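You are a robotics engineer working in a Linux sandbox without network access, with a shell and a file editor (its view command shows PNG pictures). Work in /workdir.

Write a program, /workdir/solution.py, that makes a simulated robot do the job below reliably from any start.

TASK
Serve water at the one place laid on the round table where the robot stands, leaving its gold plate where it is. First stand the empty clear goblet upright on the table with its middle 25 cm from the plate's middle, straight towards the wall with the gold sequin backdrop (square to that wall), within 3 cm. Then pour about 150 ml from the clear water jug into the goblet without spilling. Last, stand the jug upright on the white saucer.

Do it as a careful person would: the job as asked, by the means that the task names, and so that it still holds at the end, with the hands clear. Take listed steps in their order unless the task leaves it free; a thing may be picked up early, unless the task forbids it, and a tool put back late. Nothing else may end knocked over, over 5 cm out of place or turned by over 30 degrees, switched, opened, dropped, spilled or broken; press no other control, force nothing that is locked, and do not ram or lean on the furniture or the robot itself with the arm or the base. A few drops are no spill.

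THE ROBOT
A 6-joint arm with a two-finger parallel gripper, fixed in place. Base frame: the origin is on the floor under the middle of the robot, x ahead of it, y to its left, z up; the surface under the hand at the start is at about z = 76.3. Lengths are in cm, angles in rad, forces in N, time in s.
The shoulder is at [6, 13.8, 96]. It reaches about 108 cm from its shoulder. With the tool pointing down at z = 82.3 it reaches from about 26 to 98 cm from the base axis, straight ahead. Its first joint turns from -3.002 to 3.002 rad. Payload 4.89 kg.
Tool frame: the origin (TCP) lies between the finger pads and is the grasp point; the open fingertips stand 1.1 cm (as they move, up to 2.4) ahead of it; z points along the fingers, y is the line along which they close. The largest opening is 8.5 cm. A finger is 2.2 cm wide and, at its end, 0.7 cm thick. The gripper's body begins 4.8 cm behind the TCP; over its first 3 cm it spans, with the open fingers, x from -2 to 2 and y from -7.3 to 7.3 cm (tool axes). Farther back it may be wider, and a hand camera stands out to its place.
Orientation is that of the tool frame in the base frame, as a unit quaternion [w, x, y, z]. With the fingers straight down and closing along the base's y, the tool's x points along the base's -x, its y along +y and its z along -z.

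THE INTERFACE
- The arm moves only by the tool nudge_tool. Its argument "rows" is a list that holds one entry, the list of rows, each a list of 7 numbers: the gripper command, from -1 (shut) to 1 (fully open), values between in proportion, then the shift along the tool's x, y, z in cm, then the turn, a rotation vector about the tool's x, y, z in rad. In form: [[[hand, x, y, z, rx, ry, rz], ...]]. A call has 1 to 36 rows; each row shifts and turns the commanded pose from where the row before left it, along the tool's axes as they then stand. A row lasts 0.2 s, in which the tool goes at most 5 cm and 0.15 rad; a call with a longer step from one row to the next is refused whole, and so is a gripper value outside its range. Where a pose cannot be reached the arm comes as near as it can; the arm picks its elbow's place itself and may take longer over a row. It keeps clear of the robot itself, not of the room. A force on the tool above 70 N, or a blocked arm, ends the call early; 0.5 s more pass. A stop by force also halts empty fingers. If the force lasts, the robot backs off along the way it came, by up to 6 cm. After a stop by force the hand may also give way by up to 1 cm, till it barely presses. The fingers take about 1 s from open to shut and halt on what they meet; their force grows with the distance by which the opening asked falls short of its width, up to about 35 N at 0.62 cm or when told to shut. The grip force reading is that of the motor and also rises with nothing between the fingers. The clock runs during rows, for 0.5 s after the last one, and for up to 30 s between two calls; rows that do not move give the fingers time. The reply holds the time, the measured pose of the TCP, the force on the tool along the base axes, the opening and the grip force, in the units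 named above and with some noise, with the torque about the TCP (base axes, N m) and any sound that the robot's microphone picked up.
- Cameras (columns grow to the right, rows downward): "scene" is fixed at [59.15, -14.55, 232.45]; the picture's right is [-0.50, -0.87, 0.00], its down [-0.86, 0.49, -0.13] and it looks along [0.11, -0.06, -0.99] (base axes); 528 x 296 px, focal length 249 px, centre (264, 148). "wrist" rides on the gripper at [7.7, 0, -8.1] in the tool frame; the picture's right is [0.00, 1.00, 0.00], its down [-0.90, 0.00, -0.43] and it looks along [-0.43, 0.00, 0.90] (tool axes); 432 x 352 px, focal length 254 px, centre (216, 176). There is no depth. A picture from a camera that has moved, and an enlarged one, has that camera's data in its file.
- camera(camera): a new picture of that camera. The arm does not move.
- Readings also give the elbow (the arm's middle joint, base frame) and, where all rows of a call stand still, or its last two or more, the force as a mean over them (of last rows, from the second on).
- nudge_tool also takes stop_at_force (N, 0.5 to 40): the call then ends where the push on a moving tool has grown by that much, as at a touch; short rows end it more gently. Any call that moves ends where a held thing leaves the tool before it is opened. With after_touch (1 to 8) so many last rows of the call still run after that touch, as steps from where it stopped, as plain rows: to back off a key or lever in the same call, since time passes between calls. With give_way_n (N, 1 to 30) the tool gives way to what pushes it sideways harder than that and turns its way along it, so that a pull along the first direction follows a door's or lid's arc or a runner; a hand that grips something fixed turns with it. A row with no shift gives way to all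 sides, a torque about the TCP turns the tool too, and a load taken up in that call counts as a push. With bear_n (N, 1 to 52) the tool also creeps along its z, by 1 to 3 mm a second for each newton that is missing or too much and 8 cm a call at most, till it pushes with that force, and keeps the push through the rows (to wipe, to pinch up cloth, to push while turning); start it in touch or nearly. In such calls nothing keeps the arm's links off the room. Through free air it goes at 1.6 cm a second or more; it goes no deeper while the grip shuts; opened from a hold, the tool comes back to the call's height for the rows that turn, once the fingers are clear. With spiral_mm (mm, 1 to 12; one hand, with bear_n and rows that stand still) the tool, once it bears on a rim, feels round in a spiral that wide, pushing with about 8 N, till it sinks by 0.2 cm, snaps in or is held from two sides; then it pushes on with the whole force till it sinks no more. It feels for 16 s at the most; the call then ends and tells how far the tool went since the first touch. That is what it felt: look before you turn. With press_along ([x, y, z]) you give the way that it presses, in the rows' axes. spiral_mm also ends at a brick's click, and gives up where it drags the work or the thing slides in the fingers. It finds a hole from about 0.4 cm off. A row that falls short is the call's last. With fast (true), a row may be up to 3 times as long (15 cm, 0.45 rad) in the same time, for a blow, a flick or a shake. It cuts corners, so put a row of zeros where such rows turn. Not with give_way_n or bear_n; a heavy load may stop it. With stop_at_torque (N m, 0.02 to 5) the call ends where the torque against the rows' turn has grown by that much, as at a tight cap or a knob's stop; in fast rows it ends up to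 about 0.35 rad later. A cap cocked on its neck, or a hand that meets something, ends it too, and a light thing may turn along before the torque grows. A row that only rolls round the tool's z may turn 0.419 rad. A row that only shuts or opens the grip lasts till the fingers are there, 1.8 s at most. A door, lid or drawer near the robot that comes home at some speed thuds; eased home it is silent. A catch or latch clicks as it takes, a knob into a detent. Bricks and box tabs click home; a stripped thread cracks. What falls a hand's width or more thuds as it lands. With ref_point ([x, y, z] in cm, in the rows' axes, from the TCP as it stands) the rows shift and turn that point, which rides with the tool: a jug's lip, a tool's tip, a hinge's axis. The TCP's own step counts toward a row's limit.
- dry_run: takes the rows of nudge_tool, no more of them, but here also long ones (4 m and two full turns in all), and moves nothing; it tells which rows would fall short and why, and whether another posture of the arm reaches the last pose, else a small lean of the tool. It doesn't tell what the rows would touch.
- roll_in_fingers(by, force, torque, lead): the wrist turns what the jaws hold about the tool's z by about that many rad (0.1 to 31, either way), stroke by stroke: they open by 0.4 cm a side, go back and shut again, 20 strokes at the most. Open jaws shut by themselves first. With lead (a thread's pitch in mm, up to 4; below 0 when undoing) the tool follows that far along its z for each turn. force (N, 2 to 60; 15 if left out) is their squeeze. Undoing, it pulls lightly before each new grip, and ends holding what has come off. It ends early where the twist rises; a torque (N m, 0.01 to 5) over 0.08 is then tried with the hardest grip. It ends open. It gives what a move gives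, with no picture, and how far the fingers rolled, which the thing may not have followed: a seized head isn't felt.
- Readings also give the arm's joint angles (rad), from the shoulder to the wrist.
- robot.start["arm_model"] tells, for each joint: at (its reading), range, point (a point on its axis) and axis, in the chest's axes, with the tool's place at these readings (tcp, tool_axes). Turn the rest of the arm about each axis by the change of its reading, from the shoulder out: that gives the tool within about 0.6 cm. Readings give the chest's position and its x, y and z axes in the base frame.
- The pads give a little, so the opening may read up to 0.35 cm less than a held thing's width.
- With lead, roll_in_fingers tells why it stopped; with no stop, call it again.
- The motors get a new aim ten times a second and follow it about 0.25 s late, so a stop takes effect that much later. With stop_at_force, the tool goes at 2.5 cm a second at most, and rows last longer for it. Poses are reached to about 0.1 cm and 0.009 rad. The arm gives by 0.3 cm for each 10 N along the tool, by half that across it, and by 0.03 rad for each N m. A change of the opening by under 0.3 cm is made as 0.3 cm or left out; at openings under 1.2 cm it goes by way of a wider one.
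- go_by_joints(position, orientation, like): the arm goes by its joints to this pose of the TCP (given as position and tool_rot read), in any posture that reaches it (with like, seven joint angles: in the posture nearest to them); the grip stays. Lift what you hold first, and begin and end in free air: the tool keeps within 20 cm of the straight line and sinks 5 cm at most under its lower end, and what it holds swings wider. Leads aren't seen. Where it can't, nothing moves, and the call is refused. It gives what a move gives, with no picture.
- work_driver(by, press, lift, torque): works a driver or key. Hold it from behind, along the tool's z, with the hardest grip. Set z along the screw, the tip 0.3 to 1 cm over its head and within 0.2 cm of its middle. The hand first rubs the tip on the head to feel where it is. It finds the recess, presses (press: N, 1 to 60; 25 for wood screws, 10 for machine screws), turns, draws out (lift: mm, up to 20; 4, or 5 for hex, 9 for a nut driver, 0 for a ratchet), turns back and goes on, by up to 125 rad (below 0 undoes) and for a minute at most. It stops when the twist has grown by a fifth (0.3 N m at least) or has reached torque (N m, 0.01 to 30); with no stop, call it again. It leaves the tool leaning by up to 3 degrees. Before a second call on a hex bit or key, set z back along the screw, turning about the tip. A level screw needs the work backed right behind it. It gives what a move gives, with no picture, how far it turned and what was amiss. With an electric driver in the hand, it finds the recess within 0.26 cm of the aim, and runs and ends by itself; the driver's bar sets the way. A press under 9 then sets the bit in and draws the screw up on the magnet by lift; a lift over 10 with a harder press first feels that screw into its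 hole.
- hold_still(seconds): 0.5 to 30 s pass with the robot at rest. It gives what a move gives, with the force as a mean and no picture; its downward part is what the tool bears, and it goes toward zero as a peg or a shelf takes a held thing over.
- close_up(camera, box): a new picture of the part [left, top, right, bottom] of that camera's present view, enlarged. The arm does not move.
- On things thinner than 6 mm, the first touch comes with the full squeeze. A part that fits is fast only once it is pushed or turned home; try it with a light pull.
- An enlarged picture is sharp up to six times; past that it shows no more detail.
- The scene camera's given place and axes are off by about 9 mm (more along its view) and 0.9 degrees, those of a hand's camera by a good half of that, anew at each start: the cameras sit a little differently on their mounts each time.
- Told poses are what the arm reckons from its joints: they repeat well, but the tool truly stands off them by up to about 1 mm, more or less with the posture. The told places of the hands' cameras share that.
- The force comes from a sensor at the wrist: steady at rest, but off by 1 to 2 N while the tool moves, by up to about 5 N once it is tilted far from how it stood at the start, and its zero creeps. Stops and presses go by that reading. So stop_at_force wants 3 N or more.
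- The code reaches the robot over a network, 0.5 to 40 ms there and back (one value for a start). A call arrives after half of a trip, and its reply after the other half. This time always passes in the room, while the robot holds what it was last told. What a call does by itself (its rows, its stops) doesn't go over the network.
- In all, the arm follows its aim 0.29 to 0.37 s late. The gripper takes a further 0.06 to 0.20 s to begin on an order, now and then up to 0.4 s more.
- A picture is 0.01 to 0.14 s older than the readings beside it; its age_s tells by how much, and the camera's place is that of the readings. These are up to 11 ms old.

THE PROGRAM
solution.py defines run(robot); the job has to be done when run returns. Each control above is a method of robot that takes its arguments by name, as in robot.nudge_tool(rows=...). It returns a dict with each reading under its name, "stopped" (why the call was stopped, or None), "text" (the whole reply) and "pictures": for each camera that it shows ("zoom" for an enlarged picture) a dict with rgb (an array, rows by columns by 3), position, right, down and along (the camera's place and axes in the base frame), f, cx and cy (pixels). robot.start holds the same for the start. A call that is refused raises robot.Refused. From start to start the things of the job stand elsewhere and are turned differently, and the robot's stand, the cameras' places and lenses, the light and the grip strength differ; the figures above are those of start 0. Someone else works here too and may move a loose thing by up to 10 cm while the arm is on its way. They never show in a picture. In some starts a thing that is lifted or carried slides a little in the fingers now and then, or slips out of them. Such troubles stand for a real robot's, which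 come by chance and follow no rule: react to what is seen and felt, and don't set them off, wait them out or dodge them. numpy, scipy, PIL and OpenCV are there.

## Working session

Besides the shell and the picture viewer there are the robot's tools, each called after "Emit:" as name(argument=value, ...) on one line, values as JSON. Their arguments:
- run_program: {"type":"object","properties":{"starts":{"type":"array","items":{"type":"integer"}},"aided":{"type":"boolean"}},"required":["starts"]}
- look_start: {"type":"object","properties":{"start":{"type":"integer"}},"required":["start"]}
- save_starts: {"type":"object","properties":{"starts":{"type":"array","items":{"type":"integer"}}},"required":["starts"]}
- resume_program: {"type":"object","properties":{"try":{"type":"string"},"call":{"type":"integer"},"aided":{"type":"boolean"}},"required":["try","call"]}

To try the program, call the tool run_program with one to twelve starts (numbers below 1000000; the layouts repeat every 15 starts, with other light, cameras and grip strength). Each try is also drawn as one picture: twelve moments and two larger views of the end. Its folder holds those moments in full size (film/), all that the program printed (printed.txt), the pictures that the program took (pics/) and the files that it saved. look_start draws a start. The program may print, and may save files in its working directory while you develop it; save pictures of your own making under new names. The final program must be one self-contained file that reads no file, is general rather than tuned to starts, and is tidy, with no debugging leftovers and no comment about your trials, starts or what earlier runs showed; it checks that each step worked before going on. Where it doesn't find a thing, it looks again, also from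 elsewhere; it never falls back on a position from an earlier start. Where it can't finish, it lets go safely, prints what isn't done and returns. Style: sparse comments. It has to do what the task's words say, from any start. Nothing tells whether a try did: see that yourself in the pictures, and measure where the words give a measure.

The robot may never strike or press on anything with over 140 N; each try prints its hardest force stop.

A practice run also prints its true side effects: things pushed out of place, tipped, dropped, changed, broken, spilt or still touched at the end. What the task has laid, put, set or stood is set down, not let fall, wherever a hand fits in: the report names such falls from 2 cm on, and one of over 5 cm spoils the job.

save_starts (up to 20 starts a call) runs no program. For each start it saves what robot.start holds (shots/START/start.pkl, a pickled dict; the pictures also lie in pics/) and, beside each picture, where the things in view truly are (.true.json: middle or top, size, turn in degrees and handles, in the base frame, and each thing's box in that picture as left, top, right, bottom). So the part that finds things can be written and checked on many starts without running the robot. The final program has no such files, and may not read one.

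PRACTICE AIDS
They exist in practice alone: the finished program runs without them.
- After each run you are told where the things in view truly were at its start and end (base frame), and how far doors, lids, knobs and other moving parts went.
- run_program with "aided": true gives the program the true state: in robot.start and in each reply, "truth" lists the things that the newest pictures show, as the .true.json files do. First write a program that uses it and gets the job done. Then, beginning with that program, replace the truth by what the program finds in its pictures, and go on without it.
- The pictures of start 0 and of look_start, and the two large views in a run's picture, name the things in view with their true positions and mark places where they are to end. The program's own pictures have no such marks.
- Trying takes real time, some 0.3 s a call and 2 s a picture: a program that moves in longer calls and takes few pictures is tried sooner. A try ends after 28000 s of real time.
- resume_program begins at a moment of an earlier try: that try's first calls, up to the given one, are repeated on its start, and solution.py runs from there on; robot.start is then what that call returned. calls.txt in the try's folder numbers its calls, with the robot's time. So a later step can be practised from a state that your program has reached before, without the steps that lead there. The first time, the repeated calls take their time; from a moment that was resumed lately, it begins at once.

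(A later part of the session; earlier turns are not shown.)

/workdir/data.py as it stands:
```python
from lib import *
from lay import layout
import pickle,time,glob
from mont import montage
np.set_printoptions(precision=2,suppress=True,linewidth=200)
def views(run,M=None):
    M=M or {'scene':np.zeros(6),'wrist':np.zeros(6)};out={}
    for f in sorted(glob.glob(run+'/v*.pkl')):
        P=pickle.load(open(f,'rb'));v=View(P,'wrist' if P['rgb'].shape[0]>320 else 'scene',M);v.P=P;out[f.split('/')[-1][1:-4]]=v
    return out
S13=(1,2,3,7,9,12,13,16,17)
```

```bash
cd /workdir && cat src/c_plan.py src/d_arm.py && cat t.py t2.py
```

```text
# ---------------------------------------------------------------- planning

CARRY_TILT, READY_TILT, FULL_TILT = 0.7, 0.8, 1.5


def room_gap(balls, things):
    points = balls[:, :3]
    gaps = [np.full(len(balls), np.inf)]
    for name, place in things.items():
        gaps += [cylinder_gap(points, place, *size) for size in BULK[name]]
        if name == "stand":
            corners = apply(standing(place), FRAME_CORNERS)
            gaps += [segment_gap(points, a, b) - 1.3 for a, b in zip(corners, corners[1:])]
        if name == "jug":
            gaps.append(segment_gap(points, *apply(standing(place), np.array([[7, 0, 7], [8.4, 0, 16.6]]))) - 3)
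    return (np.min(gaps, axis=0) - balls[:, 3]).min()


def clearance(q, things, load=np.zeros((0, 4))):
    if q is None:
        return -np.inf
    balls, own_gap = arm_balls(q, load)
    table_gap = np.min(balls[len(load):, 2] - balls[len(load):, 3]) - TABLE
    return min(room_gap(balls, things), table_gap) if own_gap > 0 else own_gap


def without(things, *names):
    return {name: place for name, place in things.items() if name not in names}


def between(a, b, step):
    count = int(np.ceil(norm((b - a) / step))) or 1
    return a + np.arange(1, count + 1)[:, None] / count * (b - a)


def along(way, step):
    return [state for a, b in zip(way, way[1:]) for state in between(a, b, step)]


def best_first(options):
    return sorted(options, key=lambda option: -option[0])


def first_found(results):
    return next(filter(None, results), None)


def find_way(start, goal, free, low, high, step, tries, may_turn=lambda state: True):
    """Corners of a short free way through a box of states (RRT-connect), or None."""
    def open_way(a, b):
        return all(free(state) for state in rng.permutation(between(a, b, step)))

    def grow(tree, aim, most):
        way = min(tree, key=lambda w: norm((w[-1] - aim) / step))
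        last = None
        for state in between(way[-1], aim, step)[:most]:
            if not free(state):
                break
            if may_turn(state):
                last = state
        if last is None:
            return None
        tree.append(way + [last])
        return tree[-1]

    rng = np.random.default_rng(0)
    if open_way(start, goal):
        return [start, goal]
    trees = [[start]], [[goal]]
    for turn in range(tries):
        one = grow(trees[turn % 2], rng.uniform(low, high), 12)
        other = one and grow(trees[1 - turn % 2], one[-1], None)
        if other and np.allclose(one[-1], other[-1]):
            way = (one + other[-2::-1])[::-1 if turn % 2 else 1]
            break
    else:
        return None
    for _ in range(3):
        way = [way[0], *filter(may_turn, along(way, 4 * step)[:-1]), way[-1]]
        kept = [0]
        while kept[-1] < len(way) - 1:
            i = kept[-1]
            kept.append(next((j for j in range(len(way) - 1, i + 1, -1) if open_way(way[i], way[j])), i + 1))
        way = [way[i] for i in reversed(kept)]
    return way[::-1]


def backed_off(pose, distance):
    return pose[0] - distance * pose[1][:, 2], pose[1]


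class Hold:
    """One way to hold a thing, and the ways along which it can then be carried.

    The grip is the tool's pose in the thing's frame. The thing's state is the place (x, y, z) of its pivot,
    its yaw and its tilt.
    """

    STEP = np.array([2, 2, 2, 0.08, 0.08])

    def __init__(self, grip, flip, merit):
        self.planned = self.grip = grip
        self.flip, self.merit = flip, merit

    def pose(self, state):
        axes = rz(state[3]) @ ry(-state[4])
        return state[:3] - axes @ self.PIVOT, axes

    def state(self, pose):
        axes = pose[1]
        return np.array([*apply(pose, self.PIVOT), bearing(axes[:, 1]) - np.pi / 2, np.arctan2(axes[2, 0], axes[2, 2])])

    def tool(self, state):
        return compose(self.pose(state), self.grip)

    def held(self, tool):
        return compose(tool, inverse(self.grip))

    def joints(self, state):
        return joints_for(self.tool(state), self.flip)

    def load(self, distance=0.0):
        return moved_balls(inverse(backed_off(self.grip, distance)), self.BALLS)

    def gap(self, state, things, distance=0.0):
        """The room for the arm and the thing, with the hand that far from its grip."""
        joints = joints_for(backed_off(self.tool(state), distance), self.flip)
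        return clearance(joints, without(things, self.NAME), self.load(distance))

    def standing_gap(self, place, things):
        """The room as the arm takes the thing from the place or leaves it there."""
        states = self.rising(place)
        things = without(things, "saucer") if place[3] else things
        least = min(self.gap(states[0], things, distance) for distance in np.linspace(0, self.APPROACH, 3))
        return least if least < 0 else min(least, *(self.gap(state, things) for state in states[::-2]))

    def turns_to(self, start, goal):
        """The goal with its yaw counted so that the wrist gets there without passing a joint's end."""
        turn = wrap(goal[3] - start[3])
        for whole in (turn, turn - 2 * np.pi * np.sign(turn)):
            goal = np.array([*goal[:3], start[3] + whole, goal[4]])
            joints = [q for q in map(self.joints, np.linspace(start, goal, 14)) if q is not None]
            if len(joints) > 1 and np.abs(np.diff(joints, axis=0)).max() < 2.5:
                return goal
        return None

    def way(self, start, goal, things):
        def free(state):
            margin = min(3.0, *(gap + 0.2 * norm((state - end) / self.STEP) for end, gap in ends))
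            return self.gap(state, things) > margin

        if self.joints(goal) is None:
            return None
        ends = [(state, self.gap(state, things) - 0.3) for state in (start, goal)]
        low = np.minimum(start, goal) - [20, 20, 0, 0.6, 0]
        high = np.maximum(start, goal) + [20, 20, 20, 0.6, 0]
        return find_way(start, goal, free, low, high, self.STEP, 500)

    def way_to_stand(self, start, place, things):
        """A way to just over the place, ending at the yaw that suits the arm best."""
        options = []
        for yaw in start[3] + np.arange(-np.pi, np.pi, np.pi / 24):
            place = turned(place, yaw)
            room = self.standing_gap(place, things)
            goal = self.turns_to(start, self.rising(place)[-1]) if room > 0 else None
            if goal is not None:
                options.append((min(room, 3) - 0.6 * abs(goal[3] - start[3]), goal))
        return first_found(self.way(start, goal, things) for _, goal in best_first(options)[:8])


class BowlHold(Hold):
    """From the side, round the widest part of the goblet, so that it hangs from the fingers."""

    NAME, PIVOT, BALLS = "goblet", np.zeros(3), GOBLET_BALLS
    OPENING, WIDTHS, APPROACH = FULL_OPENING, (7.0, 8.2), 10.0

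    def __init__(self, pitch, flip):
        super().__init__((BOWL_WIDEST * UP, pointing(0, pitch)), flip, -3 * pitch)

    def rising(self, place):
        return [self.state(standing(place, lift)) for lift in (0, 2.5)]


class HandleHold(Hold):
    """From one side of the jug, with a finger through its handle. The steeper, the firmer."""

    NAME, PIVOT, BALLS = "jug", JUG_LIP, JUG_BALLS
    OPENING, WIDTHS, APPROACH = 3.6, (1.0, 3.0), 8.0

    def __init__(self, side, pitch, roll, flip):
        axes = ry(HANDLE_SLOPE) @ pointing(side * np.pi / 2, pitch) @ rz(roll)
        super().__init__((HANDLE_GRIP + 0.8 * axes[:, 2], axes), flip, 5 * pitch)
        self.side, self.pitch = (side, round(roll)), pitch

    def rising(self, place):
        """Upright, the jug would lever the fingers open: it is rolled onto its toe and carried leaning."""
        toe = apply(standing(place), JUG_TOE)
        states = []
        for tilt, lift in [(tilt, 0) for tilt in np.linspace(0, CARRY_TILT - 0.1, 6)] + [(CARRY_TILT, 5)]:
            axes = rz(place[2]) @ ry(-tilt)
            states.append(self.state((toe + lift * UP - axes @ JUG_TOE, axes)))
        return states


def handle_holds():
    return [HandleHold(*way) for way in product((1, -1), np.arange(0.4, 0.81, 0.1), (0, np.pi), (1, -1))]


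def plan_moving(name, goal, things):
    """The best hold for moving a thing to the goal, and the thing's place with the yaw that it is taken at."""
    place = things[name]
    if name == "jug":
        choices = [(hold, place, 0) for hold in handle_holds()]
    else:
        choices = [(BowlHold(pitch, flip), turned(place, bearing(place[:2] - SHOULDER[:2]) + turn), 0.5 * abs(turn))
                   for pitch in (0.25, 0.35) for flip in (-1, 1) for turn in np.arange(-1.6, 1.7, 0.2)]
    rooms = [hold.standing_gap(start, things) for hold, start, _ in choices]
    options = [(min(room, 3) + hold.merit - cost, hold, start)
               for room, (hold, start, cost) in zip(rooms, choices) if room > 0.3]
    for _, hold, start in best_first(options)[:8]:
        if hold.way_to_stand(hold.rising(start)[-1], goal, things):
            return hold, start
    raise Trouble(f"there is no way to move the {name}")


def pouring_state(goblet, yaw, tilt):
    height = GOBLET_HEIGHT + np.interp(tilt, [0.6, 1.05], [5.5, 2.8])
    return np.array([*over(goblet[:2] + 0.8 * heading(yaw), height), yaw, tilt])


def pouring_options(hold, start, things):
    """The states from which the jug can pour into the goblet, each with its merit."""
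    options = []
    for yaw in start[3] + np.arange(-np.pi, np.pi, 0.1):
        room = np.inf
        for tilt in np.linspace(FULL_TILT, READY_TILT, 5):
            if room > 0.5:
                room = min(room, hold.gap(pouring_state(things["goblet"], yaw, tilt), without(things, "goblet")))
        goal = hold.turns_to(start, pouring_state(things["goblet"], yaw, READY_TILT)) if room > 0.5 else None
        if goal is not None:
            options.append((min(room, 3) - 0.4 * abs(goal[3] - start[3]), goal))
    return options


def plan_pouring(things):
    """The best hold on the jug for pouring and then standing it on the saucer."""
    options = []
    for hold in handle_holds():
        start = hold.rising(things["jug"])[-1]
        room = hold.standing_gap(things["jug"], things)
        if room > 0.3:
            options += [(merit + min(room, 3) + hold.merit, hold, start, goal)
                        for merit, goal in best_first(pouring_options(hold, start, things))[:2]]
    for _, hold, start, goal in best_first(options)[:12]:
        if hold.way(start, goal, things) and hold.way_to_stand(goal, seat(things["saucer"]), things):
            return hold
    raise Trouble("there is no way to pour from the jug")


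# ---------------------------------------------------------------- moving

JOINT_STEP = np.array([0.03, 0.03, 0.04, 0.06, 0.07, 0.14])


class Arm:
    """Moves the tool along given poses and keeps the newest readings."""

    def __init__(self, robot):
        self.robot = robot
        self.opening = FULL_OPENING
        self.read(robot.start)
        self.aim = self.pose

    def read(self, reply):
        w, x, y, z = reply["tool_rot"]
        self.reply = reply
        self.pose = np.array(reply["position"], float), Rotation.from_quat([x, y, z, w]).as_matrix()
        self.joints = np.delete(reply["joint angles"], 2)
        self.width = reply["gripper_width"]

    def send(self, poses, **options):
        """One row for each pose. Returns whether a touch that was asked for ended the move."""
        hand = 2 * self.opening / FULL_OPENING - 1
        for first in range(0, len(poses), 36):
            rows = []
            for pose in poses[first:first + 36]:
                shift, turn = compose(inverse(self.aim), pose)
                rows.append([float(v) for v in (hand, *shift, *rotvec(turn))])
                self.aim = pose
            self.read(self.robot.nudge_tool(rows=[rows], **options))
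            stopped = self.reply["stopped"]
            shift, turn = compose(inverse(self.aim), self.pose)
            if stopped or (first + 36 >= len(poses) and (norm(shift) > 1.5 or norm(rotvec(turn)) > 0.12)):
                self.aim = self.pose
                if stopped and "as was asked" in stopped:
                    return True
                raise Trouble(stopped or "the arm fell short of its aim")
        return False

    def trace(self, poses, speed, **options):
        """Follows closely spaced poses at speed (cm a row), easing in and out."""
        places = np.array([pose[0] for pose in poses])
        axes = np.array([pose[1] for pose in poses])
        turns = rotvec(axes[:-1].transpose(0, 2, 1) @ axes[1:])
        costs = np.maximum(norm(np.diff(places, axis=0)), 32 * norm(turns)) / speed + 1e-9
        count = int(np.ceil(costs.sum())) + 2
        pace = np.minimum(np.minimum(np.arange(count), np.arange(count)[::-1]) + 1, 3)
        marks = np.interp(np.cumsum(pace) / pace.sum() * costs.sum(), np.cumsum([0, *costs]), range(len(poses)))
        rows = []
        for mark in marks:
            i = min(int(mark), len(turns) - 1)
            share = mark - i
            rows.append((places[i] + share * (places[i + 1] - places[i]), axes[i] @ rotation(share * turns[i])))
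        return self.send(rows, **options)

    def line(self, pose, speed=2.0, **options):
        return self.trace([self.aim, pose], speed, **options)

    def shift(self, by, speed=1.0, **options):
        return self.line((self.aim[0] + by, self.aim[1]), speed, **options)

    def grip(self, opening):
        self.opening = opening
        self.send([self.aim] * 3)

    def rest(self, seconds=0.5):
        """Waits, and returns the mean force."""
        self.read(self.robot.hold_still(seconds=seconds))
        return np.array(self.reply["mean force"])

    def travel(self, goal, things):
        """Takes the empty hand to the joint angles goal, clear of all things."""
        def free(q):
            margin = min(4.0, *(gap + 0.25 * norm((q - end) / JOINT_STEP) for end, gap in ends))
            return clearance(q, things) > margin

        def bent(q):
            return abs(q[4]) > 0.25

        ends = [(q, clearance(q, things) - 0.3) for q in (self.joints, goal)]
        low = np.maximum(np.minimum(self.joints, goal) - 0.7, JOINT_LOW)
        high = np.minimum(np.maximum(self.joints, goal) + 0.7, JOINT_HIGH)
        way = find_way(self.joints, goal, free, low, high, JOINT_STEP, 1500, may_turn=bent)
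        if way is None:
            raise Trouble("there is no free way for the arm")
        # A straight wrist leaves the posture open, so those stretches are crossed by the joints.
        for number, (is_bent, stretch) in enumerate(groupby(along(way, JOINT_STEP / 2), bent)):
            if is_bent:
                stretch = list(stretch)
                if number:
                    self.swing(stretch[0])
                self.trace([self.aim] + [tool_pose(q) for q in stretch], 3.5)
        self.rest()
        if np.abs(self.joints - goal).max() > 0.15:
            raise Trouble("the arm did not reach its posture")

    def swing(self, q):
        position, axes = tool_pose(q)
        try:
            self.read(self.robot.go_by_joints(position=position.tolist(), like=np.insert(q, 2, 0).tolist(),
                                              orientation=np.roll(Rotation.from_matrix(axes).as_quat(), 1).tolist()))
        except self.robot.Refused as refusal:
            raise Trouble(str(refusal)) from refusal
        self.aim = self.pose
        if self.reply["stopped"] or np.abs(self.joints - q).max() > 0.15:
            raise Trouble(self.reply["stopped"] or "the arm did not reach its posture")


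from data import *
import sys
for s in map(int,sys.argv[1:]) if sys.argv[1:] else range(15):
    th,wall=layout(s);goal=th['plate']+[*25*heading(wall),0,0]
    t=time.time();h,p=plan_moving('goblet',goal,th);w=h.way_to_stand(h.rising(p)[-1],goal,th)
    print(s,f'{time.time()-t:.1f}s goblet',h.flip,h.grip[1][2,2].round(2),(p[2]-bearing(p[:2]-SHOULDER[:2])).round(2),h.standing_gap(p,th).round(1),len(w),'dist',apart(p,goal).round(0))
    th['goblet']=goal
    t=time.time();h=plan_pouring(th);t=time.time()-t
    if h is None: print('   NONE',t);continue
    st=h.rising(th['jug'])[-1];m,g=best_first(pouring_options(h,st,th))[0];w=h.way(st,g,th);w2=h.way_to_stand(g,seat(th['saucer']),th)
    print(f'   {t:.1f}s',h.side,round(h.pitch,1),h.flip,'turn %.2f entry %.1f room %.1f'%(g[3]-st[3],h.standing_gap(th['jug'],th),m+.4*abs(g[3]-st[3])),w and len(w),w2 and (len(w2),round(w2[-1][3]-g[3],2)))
from data import *
import sys
for s in map(int,sys.argv[1:]):
    th,wall=layout(s);goal=th['plate']+[*25*heading(wall),0,0];th['goblet']=goal
    print(s,th)
    for h in handle_holds():
        st=h.rising(th['jug']);o=pouring_options(h,st[-1],th)
        if h.standing_gap(th['jug'],th)>-3: print('  ',h.side,round(h.pitch,1),h.flip,'entry',np.array([h.gap(st[0],th,d) for d in (0,4,8)]),np.array([h.gap(x,th) for x in st[1:]]),'pour',len(o),o and round(best_first(o)[0][0],1))
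```

```bash
cd /workdir && cat src/j_job.py
```

```text
# ---------------------------------------------------------------- the job

CLOSE_LOOKS = {"plate": (2, 48), "saucer": (2, 30), "goblet": (9, 28), "jug": (19, 28)}  # height, distance
STEPS = ("stand the goblet beyond the plate", "pour the water", "stand the jug on the saucer")
ENOUGH = SERVING - 25


class Waiter:
    def __init__(self, robot):
        self.arm, self.eyes = Arm(robot), Eyes(robot)
        self.things = self.eyes.things
        self.camera = compose(inverse(self.arm.pose), self.eyes.first["wrist"].told)
        self.wall = None
        self.hold = None
        self.served = 0.0
        self.doubted = []
        self.undone = list(STEPS)

    # ---- looking

    def look_out(self, azimuth, pitch, height):
        """Takes a picture facing away from the robot."""
        places = [over(SHOULDER[:2] + out * heading(azimuth + aside), height)
                  for aside in (0, 0.15, 0.3, 0.5) for out in (45, 52)]
        postures = [joints_for((place, pointing(azimuth, pitch)), -1) for place in places]
        posture = max(postures, key=lambda q: min(clearance(q, self.things), 5))
        if clearance(posture, self.things) > 0:
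            self.arm.travel(posture, self.things)
        return self.eyes.picture()

    def find_stand(self):
        views = chain([self.eyes.first["scene"]], (self.look_out(turn, 0.5, 42) for turn in (0, -0.7, -1.3, 0.7, 1.4)))
        for view in views:
            match, place = match_stand([view], [0, 0], 150, 1.5, np.arange(0, np.pi, 0.06))
            if match > 0.27:
                self.things["stand"] = place
                return
        raise Trouble("the middle of the table was not found")

    def find_wall(self, ahead):
        for turn in (0.4, 0, 0.9, -0.5, 1.6, 2.4):
            self.wall = match_backdrop(self.look_out(ahead + turn, -0.35, 55))
            if self.wall is not None:
                return
        raise Trouble("the gold backdrop was not found")

    def survey(self):
        if "stand" not in self.things:
            self.find_stand()
        stand = self.things["stand"]
        ahead = bearing(stand[:2] - SHOULDER[:2])
        views = [self.look_out(ahead + turn, 0.65, 42) for turn in (0.65, 0)]
        self.eyes.refit_stand(8, 0.16)
        self.find_wall(ahead)
        middle = np.array([*(SHOULDER[:2] + 0.62 * apart(stand, SHOULDER) * heading(ahead + 0.33)), 0, 0])
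        views.append(self.eyes.enlarged(over(middle, 5), 40))
        missing = list(OUTLINES)
        for turn in (0.3, 1.0, -0.3, None):
            for name in list(missing):
                if self.eyes.find(name, views, middle, 50, witnesses=1 if name == "plate" else 2):
                    missing.remove(name)
                    self.eyes.calibrate(1.6)
            if not missing:
                return
            if turn is not None:
                views.append(self.look_out(ahead + turn, 0.8, 36))
        raise Trouble("not found: " + ", ".join(missing))

    def viewpoints(self, target, distance, pitches=(0.5, 0.8, 1.1)):
        """Postures that show the target to the wrist camera from different sides, the nearest first."""
        options = []
        for azimuth in bearing(target - SHOULDER) + np.arange(-2.8, 3.3, 0.4):
            for pitch in pitches:
                axes = pointing(azimuth, pitch)
                pose = target - axes @ apply(self.camera, distance * np.array([0, -0.17, 0.985])), axes
                options += [(-norm((q - self.arm.joints) / JOINT_STEP), azimuth, q)
                            for q in (joints_for(pose, 1), joints_for(pose, -1)) if clearance(q, self.things) > 4]
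        while options:
            _, taken, posture = best_first(options)[0]
            options = [option for option in options if abs(option[1] - taken) > 0.5]
            yield posture

    def inspect(self, name):
        """Finds a thing from close by, near where it was."""
        height, distance = CLOSE_LOOKS[name]
        for searched in (False, True):
            target = over(self.things[name], height)
            for posture in islice(self.viewpoints(target, distance), 3):
                self.arm.travel(posture, self.things)
                if self.eyes.find(name, self.eyes.both(target, 20), self.things[name], 13):
                    self.eyes.calibrate(0.8)
                    self.eyes.refit_stand(2.5, 0.05)
                    return self.things[name]
            if not searched:
                self.survey()
        raise Trouble(f"the {name} is not to be seen")

    def in_sight(self, name, state):
        """Whether the scene camera sees a thing past the arm and its load."""
        eye = self.eyes.first["scene"].pose()[0]
        balls, _ = arm_balls(self.hold.joints(state), self.hold.load())
        points = apply(standing(self.things[name]), outline_points(name)[::6])
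        return np.mean([np.all(segment_gap(balls[:, :3], eye, point) > balls[:, 3]) for point in points]) > 0.85

    def check_place(self, name, in_sight=True):
        """Raises Trouble if a thing is seen elsewhere, or the first time that it can't be made out in its place."""
        known = self.things[name]
        views = self.eyes.both(over(known, CLOSE_LOOKS[name][0]), 18)
        if self.eyes.confirms(name, views):
            return
        if self.eyes.find(name, views, known, 13):
            if apart(known, self.things[name]) > 0.6:
                raise Trouble(f"the {name} has been moved")
        elif in_sight and all(apart(known, place) > 1 for place in self.doubted):
            self.doubted.append(known)
            raise Trouble(f"the {name} is not to be seen in its place")

    def water_in_goblet(self):
        """The volume that two looks at the goblet agree on, or None."""
        volumes = []
        for posture in islice(self.viewpoints(over(self.things["goblet"], 10), 22, (0.2, 0.3, 0.4)), 4):
            self.arm.travel(posture, self.things)
            volume = goblet_volume(self.eyes.picture(), self.things["goblet"])
            if volume is not None:
                for other in volumes:
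                    if abs(other - volume) < 12:
                        return (volume + other) / 2
                volumes.append(volume)
        return None

    # ---- handling

    def take(self, hold, place):
        arm, name = self.arm, hold.NAME
        tool = compose(standing(place), hold.grip)
        arm.opening = hold.OPENING
        arm.travel(joints_for(backed_off(tool, hold.APPROACH), hold.flip), self.things)
        try:
            for distance in (hold.APPROACH / 2, 0):
                self.check_place(name)
                if arm.line(backed_off(tool, distance), 0.4, stop_at_force=4) and norm(arm.aim[0] - tool[0]) > 0.6:
                    raise Trouble(f"the hand met something on its way to the {name}")
        except Trouble:
            arm.line(backed_off(tool, hold.APPROACH), 1.2)
            raise
        self.hold = hold
        arm.grip(0)
        self.check_grip()
        self.carry(hold.rising(place), 1.0)

    def holding(self):
        return self.hold.WIDTHS[0] < self.arm.width < self.hold.WIDTHS[1]

    def check_grip(self):
        if not self.holding():
            raise Trouble(f"the {self.hold.NAME} is not in the hand")

    def watch_load(self):
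        """Checks the grip, and updates how the jug sits in it."""
        arm, hold = self.arm, self.hold
        arm.rest()
        self.check_grip()
        seen = self.eyes.held_pose("jug", arm.pose, hold.grip) if hold.NAME == "jug" else None
        if seen is not None:
            hold.grip = compose(inverse(seen), arm.pose)

    def load_state(self):
        return self.hold.state(self.hold.held(self.arm.aim))

    def follow(self, states, speed):
        self.arm.trace([self.arm.aim] + [self.hold.tool(state) for state in along(states, Hold.STEP)], speed)

    def carry(self, way, speed=1.5):
        if len(way) > 1:
            self.follow(way, speed)
            self.watch_load()

    def bring(self, way, name=None):
        """Carries the load along a way, making sure as late as can be of the thing that it goes to."""
        if way is None:
            raise Trouble(f"there is no free way for the {self.hold.NAME}")
        way = [way[0], *along(way, Hold.STEP)]
        clear = [i for i, state in enumerate(way) if name and self.in_sight(name, state)]
        if clear:
            self.carry(way[:clear[-1] + 1])
            self.check_place(name)
            way = way[clear[-1]:]
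        self.carry(way)
        if name and len(way) > 1:
            self.check_place(name, in_sight=False)

    def set_down(self, place):
        """Stands the load on the place that it hangs over."""
        arm, hold = self.arm, self.hold
        place = turned(place, self.load_state()[3])
        if hold.NAME == "jug":
            self.follow([self.load_state()] + hold.rising(place + [0, 0, 0, 0.2])[::-1], 0.7)
            arm.rest()
        if not arm.shift(-4 * UP, 0.12, stop_at_force=3.5):
            raise Trouble(f"the {hold.NAME} did not come to stand")
        self.things[hold.NAME] = place
        self.let_go()

    def let_go(self):
        hold, self.hold = self.hold, None
        self.arm.grip(hold.OPENING)
        self.arm.line(backed_off(self.arm.aim, hold.APPROACH), 1.2)

    def free_hand(self):
        """Stands whatever the hand holds on the nearest free spot."""
        self.arm.rest()
        if not self.holding():
            self.let_go()
            return
        start = self.load_state()
        if start[4] > READY_TILT:
            self.follow([start, np.array([*start[:2], start[2] + 2, start[3], READY_TILT])], 2)
        self.watch_load()
        start, below = self.load_state(), self.hold.held(self.arm.pose)[0]
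        for spot in sorted(level_grid(below, 30, 5, 0).reshape(-1, 3), key=lambda spot: apart(spot, below)):
            place = np.array([*spot[:2], 0, 0])
            if segment_gap(spot[None], *(over(self.things[name]) for name in ("jug", "goblet")))[0] < 10:
                way = self.hold.way_to_stand(start, place, self.things)
                if way:
                    self.bring(way)
                    self.set_down(place)
                    return
        raise Trouble(f"there is no free spot for the {self.hold.NAME}")

    def pour(self):
        """Tilts the jug step by step, weighing it in between."""
        def tilt_to(tilt, speed):
            self.follow([self.load_state(), pouring_state(self.things["goblet"], yaw, tilt)], speed)
            flow.tilted(arm.reply["time"], hold.state(compose(arm.pose, inverse(hold.planned)))[4])

        arm, hold = self.arm, self.hold
        yaw, wanted = self.load_state()[3], SERVING - self.served
        flow = Flow(arm.reply["time"], READY_TILT)
        tilt, rests = READY_TILT, 0
        try:
            while flow.poured() + 0.3 * flow.pending() < wanted:
                missing = wanted + 10 - flow.poured() - flow.pending()
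                if rests >= (7 if flow.poured() > 4 else 3) and missing > 6:
                    tilt, rests = tilt + min(missing / ML_PER_RAD, 0.03), 0
                    if tilt > FULL_TILT:
                        raise Trouble("the jug gives no more water")
                    tilt_to(tilt, 1)
                load = -arm.rest()[2]
                flow.weighed(arm.reply["time"], load)
                rests += 1
                self.check_grip()
            tilt_to(tilt - 0.12, 2)
        finally:
            self.served += flow.poured()
        arm.rest(2)
        tilt_to(READY_TILT, 1)
        self.watch_load()

    # ---- the steps

    def place_goblet(self):
        plate = self.inspect("plate")
        goal = np.array([*(plate[:2] + GOBLET_FROM_PLATE * heading(self.wall)), 0, 0])
        for tolerance in (1.5, 1.5, 2.0, 2.5):
            if apart(self.inspect("goblet"), goal) < tolerance:
                return
            self.take(*plan_moving("goblet", goal, self.things))
            self.bring(self.hold.way_to_stand(self.load_state(), goal, self.things))
            self.set_down(goal)
        raise Trouble("the goblet does not stay where it is put")

    def fill_goblet(self):
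        self.inspect("saucer")
        jug = self.inspect("jug")
        self.take(plan_pouring(self.things), jug)
        start = self.load_state()
        options = best_first(pouring_options(self.hold, start, self.things))[:8]
        self.bring(first_found(self.hold.way(start, goal, self.things) for _, goal in options), "goblet")
        self.pour()

    def park_jug(self):
        for _ in range(3):
            if not self.hold:
                goal = seat(self.things["saucer"])
                if apart(self.inspect("jug"), goal) < 2:
                    return
                self.take(*plan_moving("jug", seat(self.inspect("saucer")), self.things))
            goal = seat(self.things["saucer"])
            self.bring(self.hold.way_to_stand(self.load_state(), goal, self.things), "saucer")
            self.set_down(goal)
        raise Trouble("the jug does not stay where it is put")

    def work(self):
        if self.wall is None or any(name not in self.things for name in OUTLINES):
            self.survey()
        if self.served < ENOUGH:
            self.undone = STEPS
            self.place_goblet()
            self.undone = STEPS[1:]
            self.fill_goblet()
        self.undone = STEPS[2:]
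        self.park_jug()
        self.undone = ()
        self.served = self.water_in_goblet() or self.served
        if self.served < ENOUGH:
            self.undone = STEPS[1:2]
            raise Trouble("there is too little water in the goblet")

    def attempt(self, action, *arguments):
        try:
            action(*arguments)
        except (Trouble, self.arm.robot.Refused) as trouble:
            print(f"Trouble: {trouble}")
            return False
        return True

    def serve(self):
        home = self.arm.joints
        for _ in range(6):
            if self.attempt(self.work) or (self.hold and not self.attempt(self.free_hand)):
                break
        if not self.hold:
            self.attempt(self.arm.travel, home, self.things)
        print(f"About {self.served:.0f} ml served." + "".join(f" Not done: {step}." for step in self.undone))


def run(robot):
    Waiter(robot).serve()
```

```bash
cd /workdir && cat src/e_view.py src/f_outline.py src/g_fit.py src/h_eyes.py
```

```text
# ---------------------------------------------------------------- pictures

class View:
    """A picture. Its camera's mount (shift and turn against the told pose) is shared with other views."""

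    def __init__(self, picture, camera, mounts):
        self.camera, self.mounts = camera, mounts
        self.told = (np.array(picture["position"], float),
                     np.column_stack([picture[axis] for axis in ("right", "down", "along")]))
        self.focal, self.centre = picture["f"], np.array([picture["cx"], picture["cy"]]) - 0.5
        rgb = cv2.GaussianBlur(np.float32(picture["rgb"]), (0, 0), 0.6)
        self.size = np.array(rgb.shape[1::-1])
        self.light = np.log(rgb.mean(axis=2) + 25)
        warmth = (rgb[..., 0] - rgb[..., 2]) / (rgb[..., 0] + rgb[..., 2] + 30)
        pale = (np.abs(warmth) < 0.11) & (self.light >= np.median(self.light))
        self.warmth = warmth - (np.median(warmth[pale]) if pale.any() else 0)
        self.gold = np.clip((self.warmth - 0.04) / 0.1, 0, 1)

    def pose(self):
        mount = self.mounts[self.camera]
        return compose(self.told, (mount[:3], rotation(mount[3:])))

    def project(self, points):
        local = apply(inverse(self.pose()), points)
        return self.centre + self.focal * local[..., :2] / np.maximum(local[..., 2:], 0.1)

    def rays(self, pixels):
        flat = (pixels - self.centre) / self.focal
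        return np.concatenate([flat, np.ones_like(flat[..., :1])], axis=-1) @ self.pose()[1].T

    def scale(self, point):
        """Pixels to the cm at that point."""
        return self.focal / norm(point - self.told[0])

    def shows(self, points):
        pixels = self.project(points)
        return np.all((pixels > 2) & (pixels < self.size - 3), axis=-1)

    def sample(self, layer, points):
        return pick(layer, self.project(points))


def pick(layer, pixels):
    """The layer's values at a grid of pixels; NaN outside it."""
    return cv2.remap(layer, np.float32(pixels), None, cv2.INTER_LINEAR, borderValue=np.nan)


def level_grid(centre, reach, step, height):
    offsets = step * np.arange(-round(reach / step), round(reach / step) + 1)
    x, y = np.meshgrid(centre[0] + offsets, centre[1] + offsets)
    return np.dstack([x, y, np.full_like(x, TABLE + height)])


def stand_pattern():
    """Points on and beside the gold stand, weighted so that a perfect match sums to 1."""
    def grid(xs, ys):
        return np.array([[x, y, 0.5] for x in xs for y in ys])

    base = grid(np.linspace(-14.3, 14.3, 7), np.linspace(-9.8, 9.8, 6))
    around = np.vstack([grid([-17, 17], np.linspace(-10, 10, 6)), grid(np.linspace(-14, 14, 8), [-12.5, 12.5])])
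    bars = np.vstack([np.linspace(FRAME_CORNERS[i], FRAME_CORNERS[j], 14)[2:] for i, j in ((2, 1), (3, 4))])
    beside = np.vstack([bars + offset for offset in ([3, 3, 0], [-3, -3, 0], [3, -3, 0], [-3, 3, 0])])
    parts = (base, 0.6), (around, -0.6), (bars, 0.4), (beside, -0.4)
    return np.vstack([p for p, _ in parts]), np.concatenate([np.full(len(p), w / len(p)) for p, w in parts])


def match_stand(views, centre, reach, step, yaws):
    """The best match and place of the stand that carries the chandelier."""
    places = level_grid(centre, reach, step, 0)
    gold = np.max([np.nan_to_num(view.sample(view.gold, places)) for view in views], axis=0)
    places = places[(cv2.GaussianBlur(gold, (0, 0), 7 / step) > 0.25) & (norm(places[..., :2]) > 70)][:4000]
    points, weights = stand_pattern()
    best = 0.0, None
    for yaw in yaws if len(places) else ():
        spots = places[:, None] + points @ rz(yaw).T
        match = np.mean([np.nan_to_num(view.sample(view.gold, spots)) @ weights for view in views], axis=0)
        if match.max() > best[0]:
            best = match.max(), np.array([*places[match.argmax(), :2], yaw, 0])
    return best


def longest_edge(view, rise):
    """The rays along the longest straight crest of a vertical gradient."""
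    crest = (rise > 0.15) & (rise >= np.roll(rise, 1, axis=0)) & (rise > np.roll(rise, -1, axis=0))
    rays = view.rays(np.argwhere(crest)[:, ::-1])
    if len(rays) < 10:
        return rays
    normals = np.cross(*np.random.default_rng(0).choice(rays, (2, 3000)))
    near = np.abs(normals @ rays.T) * view.focal < 1.2 * norm(normals)[:, None]
    return rays[near[near.sum(axis=1).argmax()]]


def match_backdrop(view):
    """The bearing square to the wall whose gold band the view shows, from the band's two edges, or None."""
    rise = np.gradient(cv2.GaussianBlur(view.gold, (0, 0), 1.0), axis=0)
    top, bottom = longest_edge(view, rise), longest_edge(view, -rise)
    if min(len(top), len(bottom)) < 60 or top[:, 2].mean() < 0:
        return None
    along = np.cross(*(np.linalg.svd(edge, full_matrices=False)[2][-1] for edge in (top, bottom)))
    if norm(along) < 0.1 or abs(along[2]) > 0.06 * norm(along):
        return None
    square = np.cross(along, UP)
    return bearing(square * (square @ top.mean(axis=0)))


# ---------------------------------------------------------------- outlines

def jug_rim():
    rim = ring(4.9, 20.9, 96)
    from_spout = np.arctan2(rim[:, 1], -rim[:, 0])
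    rim[:, :2] *= 1 + 0.265 * np.exp(-(from_spout[:, None] / 0.35) ** 2)
    return rim


Outline = namedtuple("Outline", "curve kind contrast slack")
OUTLINES = {
    "plate": [Outline(ring(16.6, 1.6), "gold", 0.1, 0.08)],
    "saucer": [Outline(ring(7.47, 1.9), "edge", 0.05, 0.08), Outline(ring(3.27, 0.6, 30), "line", 0.02, 0.25)],
    "goblet": [Outline(ring(3.63, 14.75, 48), "line", 0.1, 0.08), Outline(ring(3.25, 0.15, 42), "line", 0.07, 0.1)],
    "jug": [Outline(jug_rim(), "line", 0.25, 0.06)]}


def across(curve):
    """Unit normals of a closed plane curve, pointing outwards."""
    along = np.roll(curve, -1, axis=0) - np.roll(curve, 1, axis=0)
    normals = along[:, ::-1] * [1, -1] / (norm(along)[:, None] + 1e-9)
    return normals * np.sign(np.sum(normals * (curve - curve.mean(axis=0))))


def layer_for(view, kind, scale):
    """The picture, reduced to what marks an outline of that kind."""
    if kind == "line":
        size = 2 * int(max(3, 0.4 * scale)) + 1
        return cv2.morphologyEx(view.light, cv2.MORPH_BLACKHAT, np.ones((size, size)))
    return 0.2 * view.gold if kind == "gold" else view.light + 5 * np.minimum(view.warmth, 0.03)


def contours(view, outline, grid, step):
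    """The clear contours on a level grid, as vectors at twice their normal's angle."""
    scale = view.scale(grid.mean(axis=(0, 1)))
    layer = cv2.GaussianBlur(layer_for(view, outline.kind, scale), (0, 0), max(0.5 * step * scale, 0.3))
    dy, dx = np.nan_to_num(np.gradient(view.sample(layer, grid)))
    tensor = cv2.GaussianBlur(np.dstack([dx * dx - dy * dy, 2 * dx * dy, dx * dx + dy * dy]), (0, 0), 1.0)
    return tensor[..., :2] / (tensor[..., 2:] + (0.15 * outline.contrast) ** 2)


def votes(view, name, centre, reach, step):
    """How well the thing's outlines match the view, for each place of a grid."""
    matches = []
    for outline in OUTLINES[name]:
        circle = ring(np.median(norm(outline.curve[:, :2])), 0, 360)[:, :2]
        cells = np.rint(circle / step).astype(int)
        pad = cells.max()
        grid = level_grid(centre, step * (round(reach / step) + pad), step, centre[3] + outline.curve[0, 2])
        field = contours(view, outline, grid, step)
        kernel = np.zeros((2 * pad + 1, 2 * pad + 1, 2))
        np.add.at(kernel, (cells[:, 1] + pad, cells[:, 0] + pad), heading(2 * bearing(circle.T)).T / len(circle))
        matches.append(sum(cv2.filter2D(field[..., i], -1, kernel[..., i]) for i in (0, 1))[pad:-pad, pad:-pad])
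    return np.average(matches, axis=0, weights=[len(outline.curve) for outline in OUTLINES[name]])


class Sighting:
    """Where a view shows the outlines of a thing that is within reach (cm) of a pose."""

    def __init__(self, view, name, pose, reach):
        self.view = view
        self.count = len(outline_points(name))
        parts = [self.follow(outline, apply(pose, outline.curve), reach) for outline in OUTLINES[name]]
        self.points, self.pixels, self.normals, self.slack = map(np.concatenate, zip(*parts))

    def follow(self, outline, points, reach):
        scale = self.view.scale(points.mean(axis=0))
        pixels = self.view.project(points)
        normals = across(pixels)
        width, limit = max(1.0, 0.1 * scale), max(reach * scale, 2.5)
        offsets = np.arange(-limit - 3 * width, limit + 3 * width, width / 4)
        spots = pixels[:, None] + offsets[:, None] * normals[:, None]
        along = width * (normals[:, ::-1] * [1, -1])[:, None]
        layer = layer_for(self.view, outline.kind, scale)
        profile = np.mean([pick(layer, spots + t * along) for t in (-1.5, 0, 1.5)], axis=0)
        order = 2 if outline.kind == "line" else 1
        strength = np.nan_to_num(-4 ** order * gaussian_filter1d(profile, 4, order=order))
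        strength *= np.clip(1 - 0.4 * (offsets / limit) ** 2, 0, 1)
        best = offsets[strength.argmax(axis=1)]
        clear = (strength.max(axis=1) > 0.15 * outline.contrast) & (np.abs(best) < limit)
        slack = np.full(len(points), max(0.5, outline.slack * scale))
        return [part[clear] for part in (outline.curve, pixels + best[:, None] * normals, normals, slack)]

    def misfit(self, pose, most=2):
        """How far each point is seen from where the pose puts it, levelling off for strays."""
        off = np.sum((self.view.project(apply(pose, self.points)) - self.pixels) * self.normals, axis=1) / self.slack
        return off / np.hypot(1, off / most)

    def support(self, pose):
        """The share of the outlines that is seen where the pose puts it."""
        return np.sum(np.abs(self.misfit(pose)) < 1) / self.count


def fit_outlines(views, name, pose_of, start, doubt, guess=None):
    """Adjusts the values from which pose_of makes a thing's pose, until its outlines fit the views."""
    def misfit(x):
        return np.concatenate([sighting.misfit(pose_of(start + x * doubt)) for sighting in sightings] + [x])

    change = np.zeros(len(start)) if guess is None else (guess - start) / doubt
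    for reach in (0.8, 0.5, 0.5):
        sightings = [Sighting(view, name, pose_of(start + change * doubt), reach) for view in views]
        change = least_squares(misfit, change, ftol=1e-4).x
    return start + change * doubt, sightings


def outline_points(name):
    return np.vstack([outline.curve for outline in OUTLINES[name]])


def line_darkness(view, name, poses):
    """For each pose of a glass thing, how dark a line the view shows along its outlines."""
    spots = np.array([apply(pose, outline_points(name)) for pose in poses])
    scale = view.scale(spots[0, 0])
    layer = cv2.GaussianBlur(np.minimum(layer_for(view, "line", scale), 0.6), (0, 0), 0.2 * scale)
    return np.nan_to_num(view.sample(layer, spots)).mean(axis=1)


def freedom(name):
    """The scales on which a thing's x, y and yaw are fitted; round things have no yaw."""
    return np.array([1, 1, 0.2 * (name == "jug")])


def sight(view, name, place):
    """Fits a standing thing to one view. Returns its place, the support and the sighting."""
    def pose_of(values):  # the last value takes up an error in the camera's distance
        return over(values, place[3]) + values[3] * ray, rz(values[2])

    if name == "jug":
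        shifts = level_grid(place, 0.3, 0.3, 0)[..., :2].reshape(-1, 2)
        places = np.array([[*shift, yaw, place[3]] for shift in shifts for yaw in np.arange(-np.pi, np.pi, 0.07)])
        place = places[line_darkness(view, name, map(standing, places)).argmax()]
    ray = over(place, place[3] + OUTLINES[name][0].curve[0, 2]) - view.pose()[0]
    values, (sighting,) = fit_outlines([view], name, pose_of, [*place[:3], 0], [*freedom(name), 0.5 / norm(ray)])
    return np.array([*values[:3], place[3]]), sighting.support(pose_of(values)), sighting


def peaks(match, count, spacing):
    match = match.copy()
    for _ in range(count):
        column, row = cv2.minMaxLoc(match)[3]
        yield row, column
        cv2.circle(match, (column, row), spacing, -9, -1)


# ---------------------------------------------------------------- keeping track of the things

MOUNT_DOUBT = {"wrist": [0.5] * 3 + [0.007] * 3, "scene": [0.6, 0.6, 1.0] + [0.012] * 3}
SURE_SUPPORT = {"plate": 0.5, "saucer": 0.65, "goblet": 0.5, "jug": 0.62}


class Eyes:
    """Finds the things, and learns from them how the two cameras sit on their mounts."""

    def __init__(self, robot):
        self.robot = robot
        self.mounts = {camera: np.zeros(6) for camera in MOUNT_DOUBT}
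        self.error = {"wrist": 1.6, "scene": 9.0}
        self.first = {camera: View(robot.start["pictures"][camera], camera, self.mounts) for camera in MOUNT_DOUBT}
        self.things = {}
        self.records = []
        self.stand_views = []

    def picture(self, camera="wrist"):
        view = View(self.robot.camera(camera=camera)["pictures"][camera], camera, self.mounts)
        if "stand" in self.things and view.shows(over(self.things["stand"])):
            self.stand_views.append(view)
        return view

    def enlarged(self, target, radius):
        """The scene camera's picture of a ball round the target."""
        scene = self.first["scene"]
        half = scene.size * min(1.15 * radius * scene.scale(target) / scene.size[1], 0.5)
        middle = np.clip(scene.project(target), half, scene.size - half)
        box = [float(edge) for edge in (*(middle - half), *(middle + half))]
        return View(self.robot.close_up(camera="scene", box=box)["pictures"]["zoom"], "scene", self.mounts)

    def both(self, target, radius):
        return [self.picture(), self.enlarged(target, radius)]

    def refit_stand(self, reach, turn):
        stand = self.things["stand"]
        if self.stand_views:
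            match, place = match_stand(self.stand_views, stand, reach, reach / 12, stand[2] + np.linspace(-turn, turn, 13))
            if match > 0.3:
                self.things["stand"] = place

    def confirms(self, name, views):
        """Whether a view shows the thing where it is noted, if only in part."""
        known = self.things[name]
        points = apply(standing(known), outline_points(name))
        for view in views:
            framed = view.shows(points).mean()
            if framed > 0.3:
                place, support, _ = sight(view, name, known)
                if support > SURE_SUPPORT[name] * framed and apart(place, known) < 0.6:
                    return True
        return False

    def held_pose(self, name, tool, grip):
        """The pose of a thing that may have turned or slid a little in the fingers, or None if it isn't seen."""
        def pose_of(values):
            return compose(compose(tool, (values[:3], rotation(values[3:]))), inverse(grip))

        views = self.both(apply(pose_of(np.zeros(6)), OUTLINES[name][0].curve.mean(axis=0)), 14)
        doubt = np.array([0.4, 0.2, 0.9, 0.07, 0.1, 0.07])
        rng = np.random.default_rng(0)
        values = np.zeros(6)
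        for spread in (1, 0.3, 0.1):
            guesses = values + spread * doubt * rng.normal(size=(1500, 6))
            poses = [pose_of(guess) for guess in guesses]
            darkness = sum(line_darkness(view, name, poses) for view in views)
            values = guesses[np.argmax(darkness * np.exp(-0.01 * norm(guesses / doubt) ** 2))]
        values, sightings = fit_outlines(views, name, pose_of, np.zeros(6), 0.4 * doubt, values)
        if max(sighting.support(pose_of(values)) for sighting in sightings) < 0.7 * SURE_SUPPORT[name]:
            return None
        return pose_of(values)

    def find(self, name, views, near, reach, witnesses=1):
        """Looks for a thing within reach of a place. Notes its place if enough of the views show it."""
        step = 0.4 if name == "plate" else 0.2
        grid = level_grid(near, reach, step, 0)[..., :2]
        matches = [votes(view, name, near, reach, step) for view in views]
        errors = [self.error[view.camera] for view in views]
        total = sum(0.2 * match + cv2.dilate(match, np.ones((2 * int(error / step) + 1,) * 2))
                    for match, error in zip(matches, errors))
        candidates = []
        for peak in peaks(total, 3, int(3 / step)):
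            seen = []
            for view, match, error in zip(views, matches, errors):
                spot = grid[next(peaks(match - (norm(grid - grid[peak]) > 1.5 * error), 1, 1))]
                place, support, sighting = sight(view, name, np.array([*spot, 0, near[3]]))
                if support > 0.8 * SURE_SUPPORT[name] and apart(place, spot) < 1.5:
                    seen.append((support, place, sighting))
            candidates.append(seen)
        seen = max(candidates, key=lambda seen: sum(entry[0] for entry in seen))
        if len(seen) < witnesses or max(entry[0] for entry in seen) < SURE_SUPPORT[name]:
            return False
        place = max(seen, key=lambda entry: entry[0] / self.error[entry[2].view.camera])[1]
        self.note(name, place, [s for _, p, s in seen if abs(wrap(p[2] - place[2])) < 0.12])
        return True

    def note(self, name, place, sightings):
        def misfit(x):
            pose = standing(place + [*x * freedom(name), 0])
            return np.concatenate([s.misfit(pose) / self.error[s.view.camera] for s in sightings] + [x])

        place = self.things[name] = place + [*least_squares(misfit, np.zeros(3)).x * freedom(name), 0]
        error = min(self.error[sighting.view.camera] for sighting in sightings)
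        for known, old, earlier in self.records:
            if known == name and apart(old, place) < error and abs(wrap(old[2] - place[2])) < 0.05:
                earlier += sightings
                return
        self.records.append((name, place, sightings))

    def calibrate(self, error):
        """Fits both mounts and the things' places to all sightings so far."""
        def settle(x):
            for values, new in zip(unknowns, np.split(start + x * doubt, cuts)):
                values[:] = new

        def misfit(x):
            settle(x)
            prior = np.concatenate([start[:12] / doubt[:12] + x[:12], 0.1 * x[12:]])
            return np.concatenate([0.4 * s.misfit(standing(place), most) for _, place, sightings in self.records
                                   for s in sightings] + [prior])

        unknowns = [*self.mounts.values()] + [place[:3] for _, place, _ in self.records]
        cuts = np.cumsum([len(values) for values in unknowns])
        doubt = np.concatenate([*MOUNT_DOUBT.values()] + [freedom(name) for name, _, _ in self.records])
        for most in (200, 2):
            start = np.concatenate(unknowns)
            settle(least_squares(misfit, np.zeros(len(start)), ftol=1e-4, max_nfev=25).x)
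        self.things.update({name: place for name, place, _ in self.records})
        self.error.update({s.view.camera: error for _, _, sightings in self.records for s in sightings})
```

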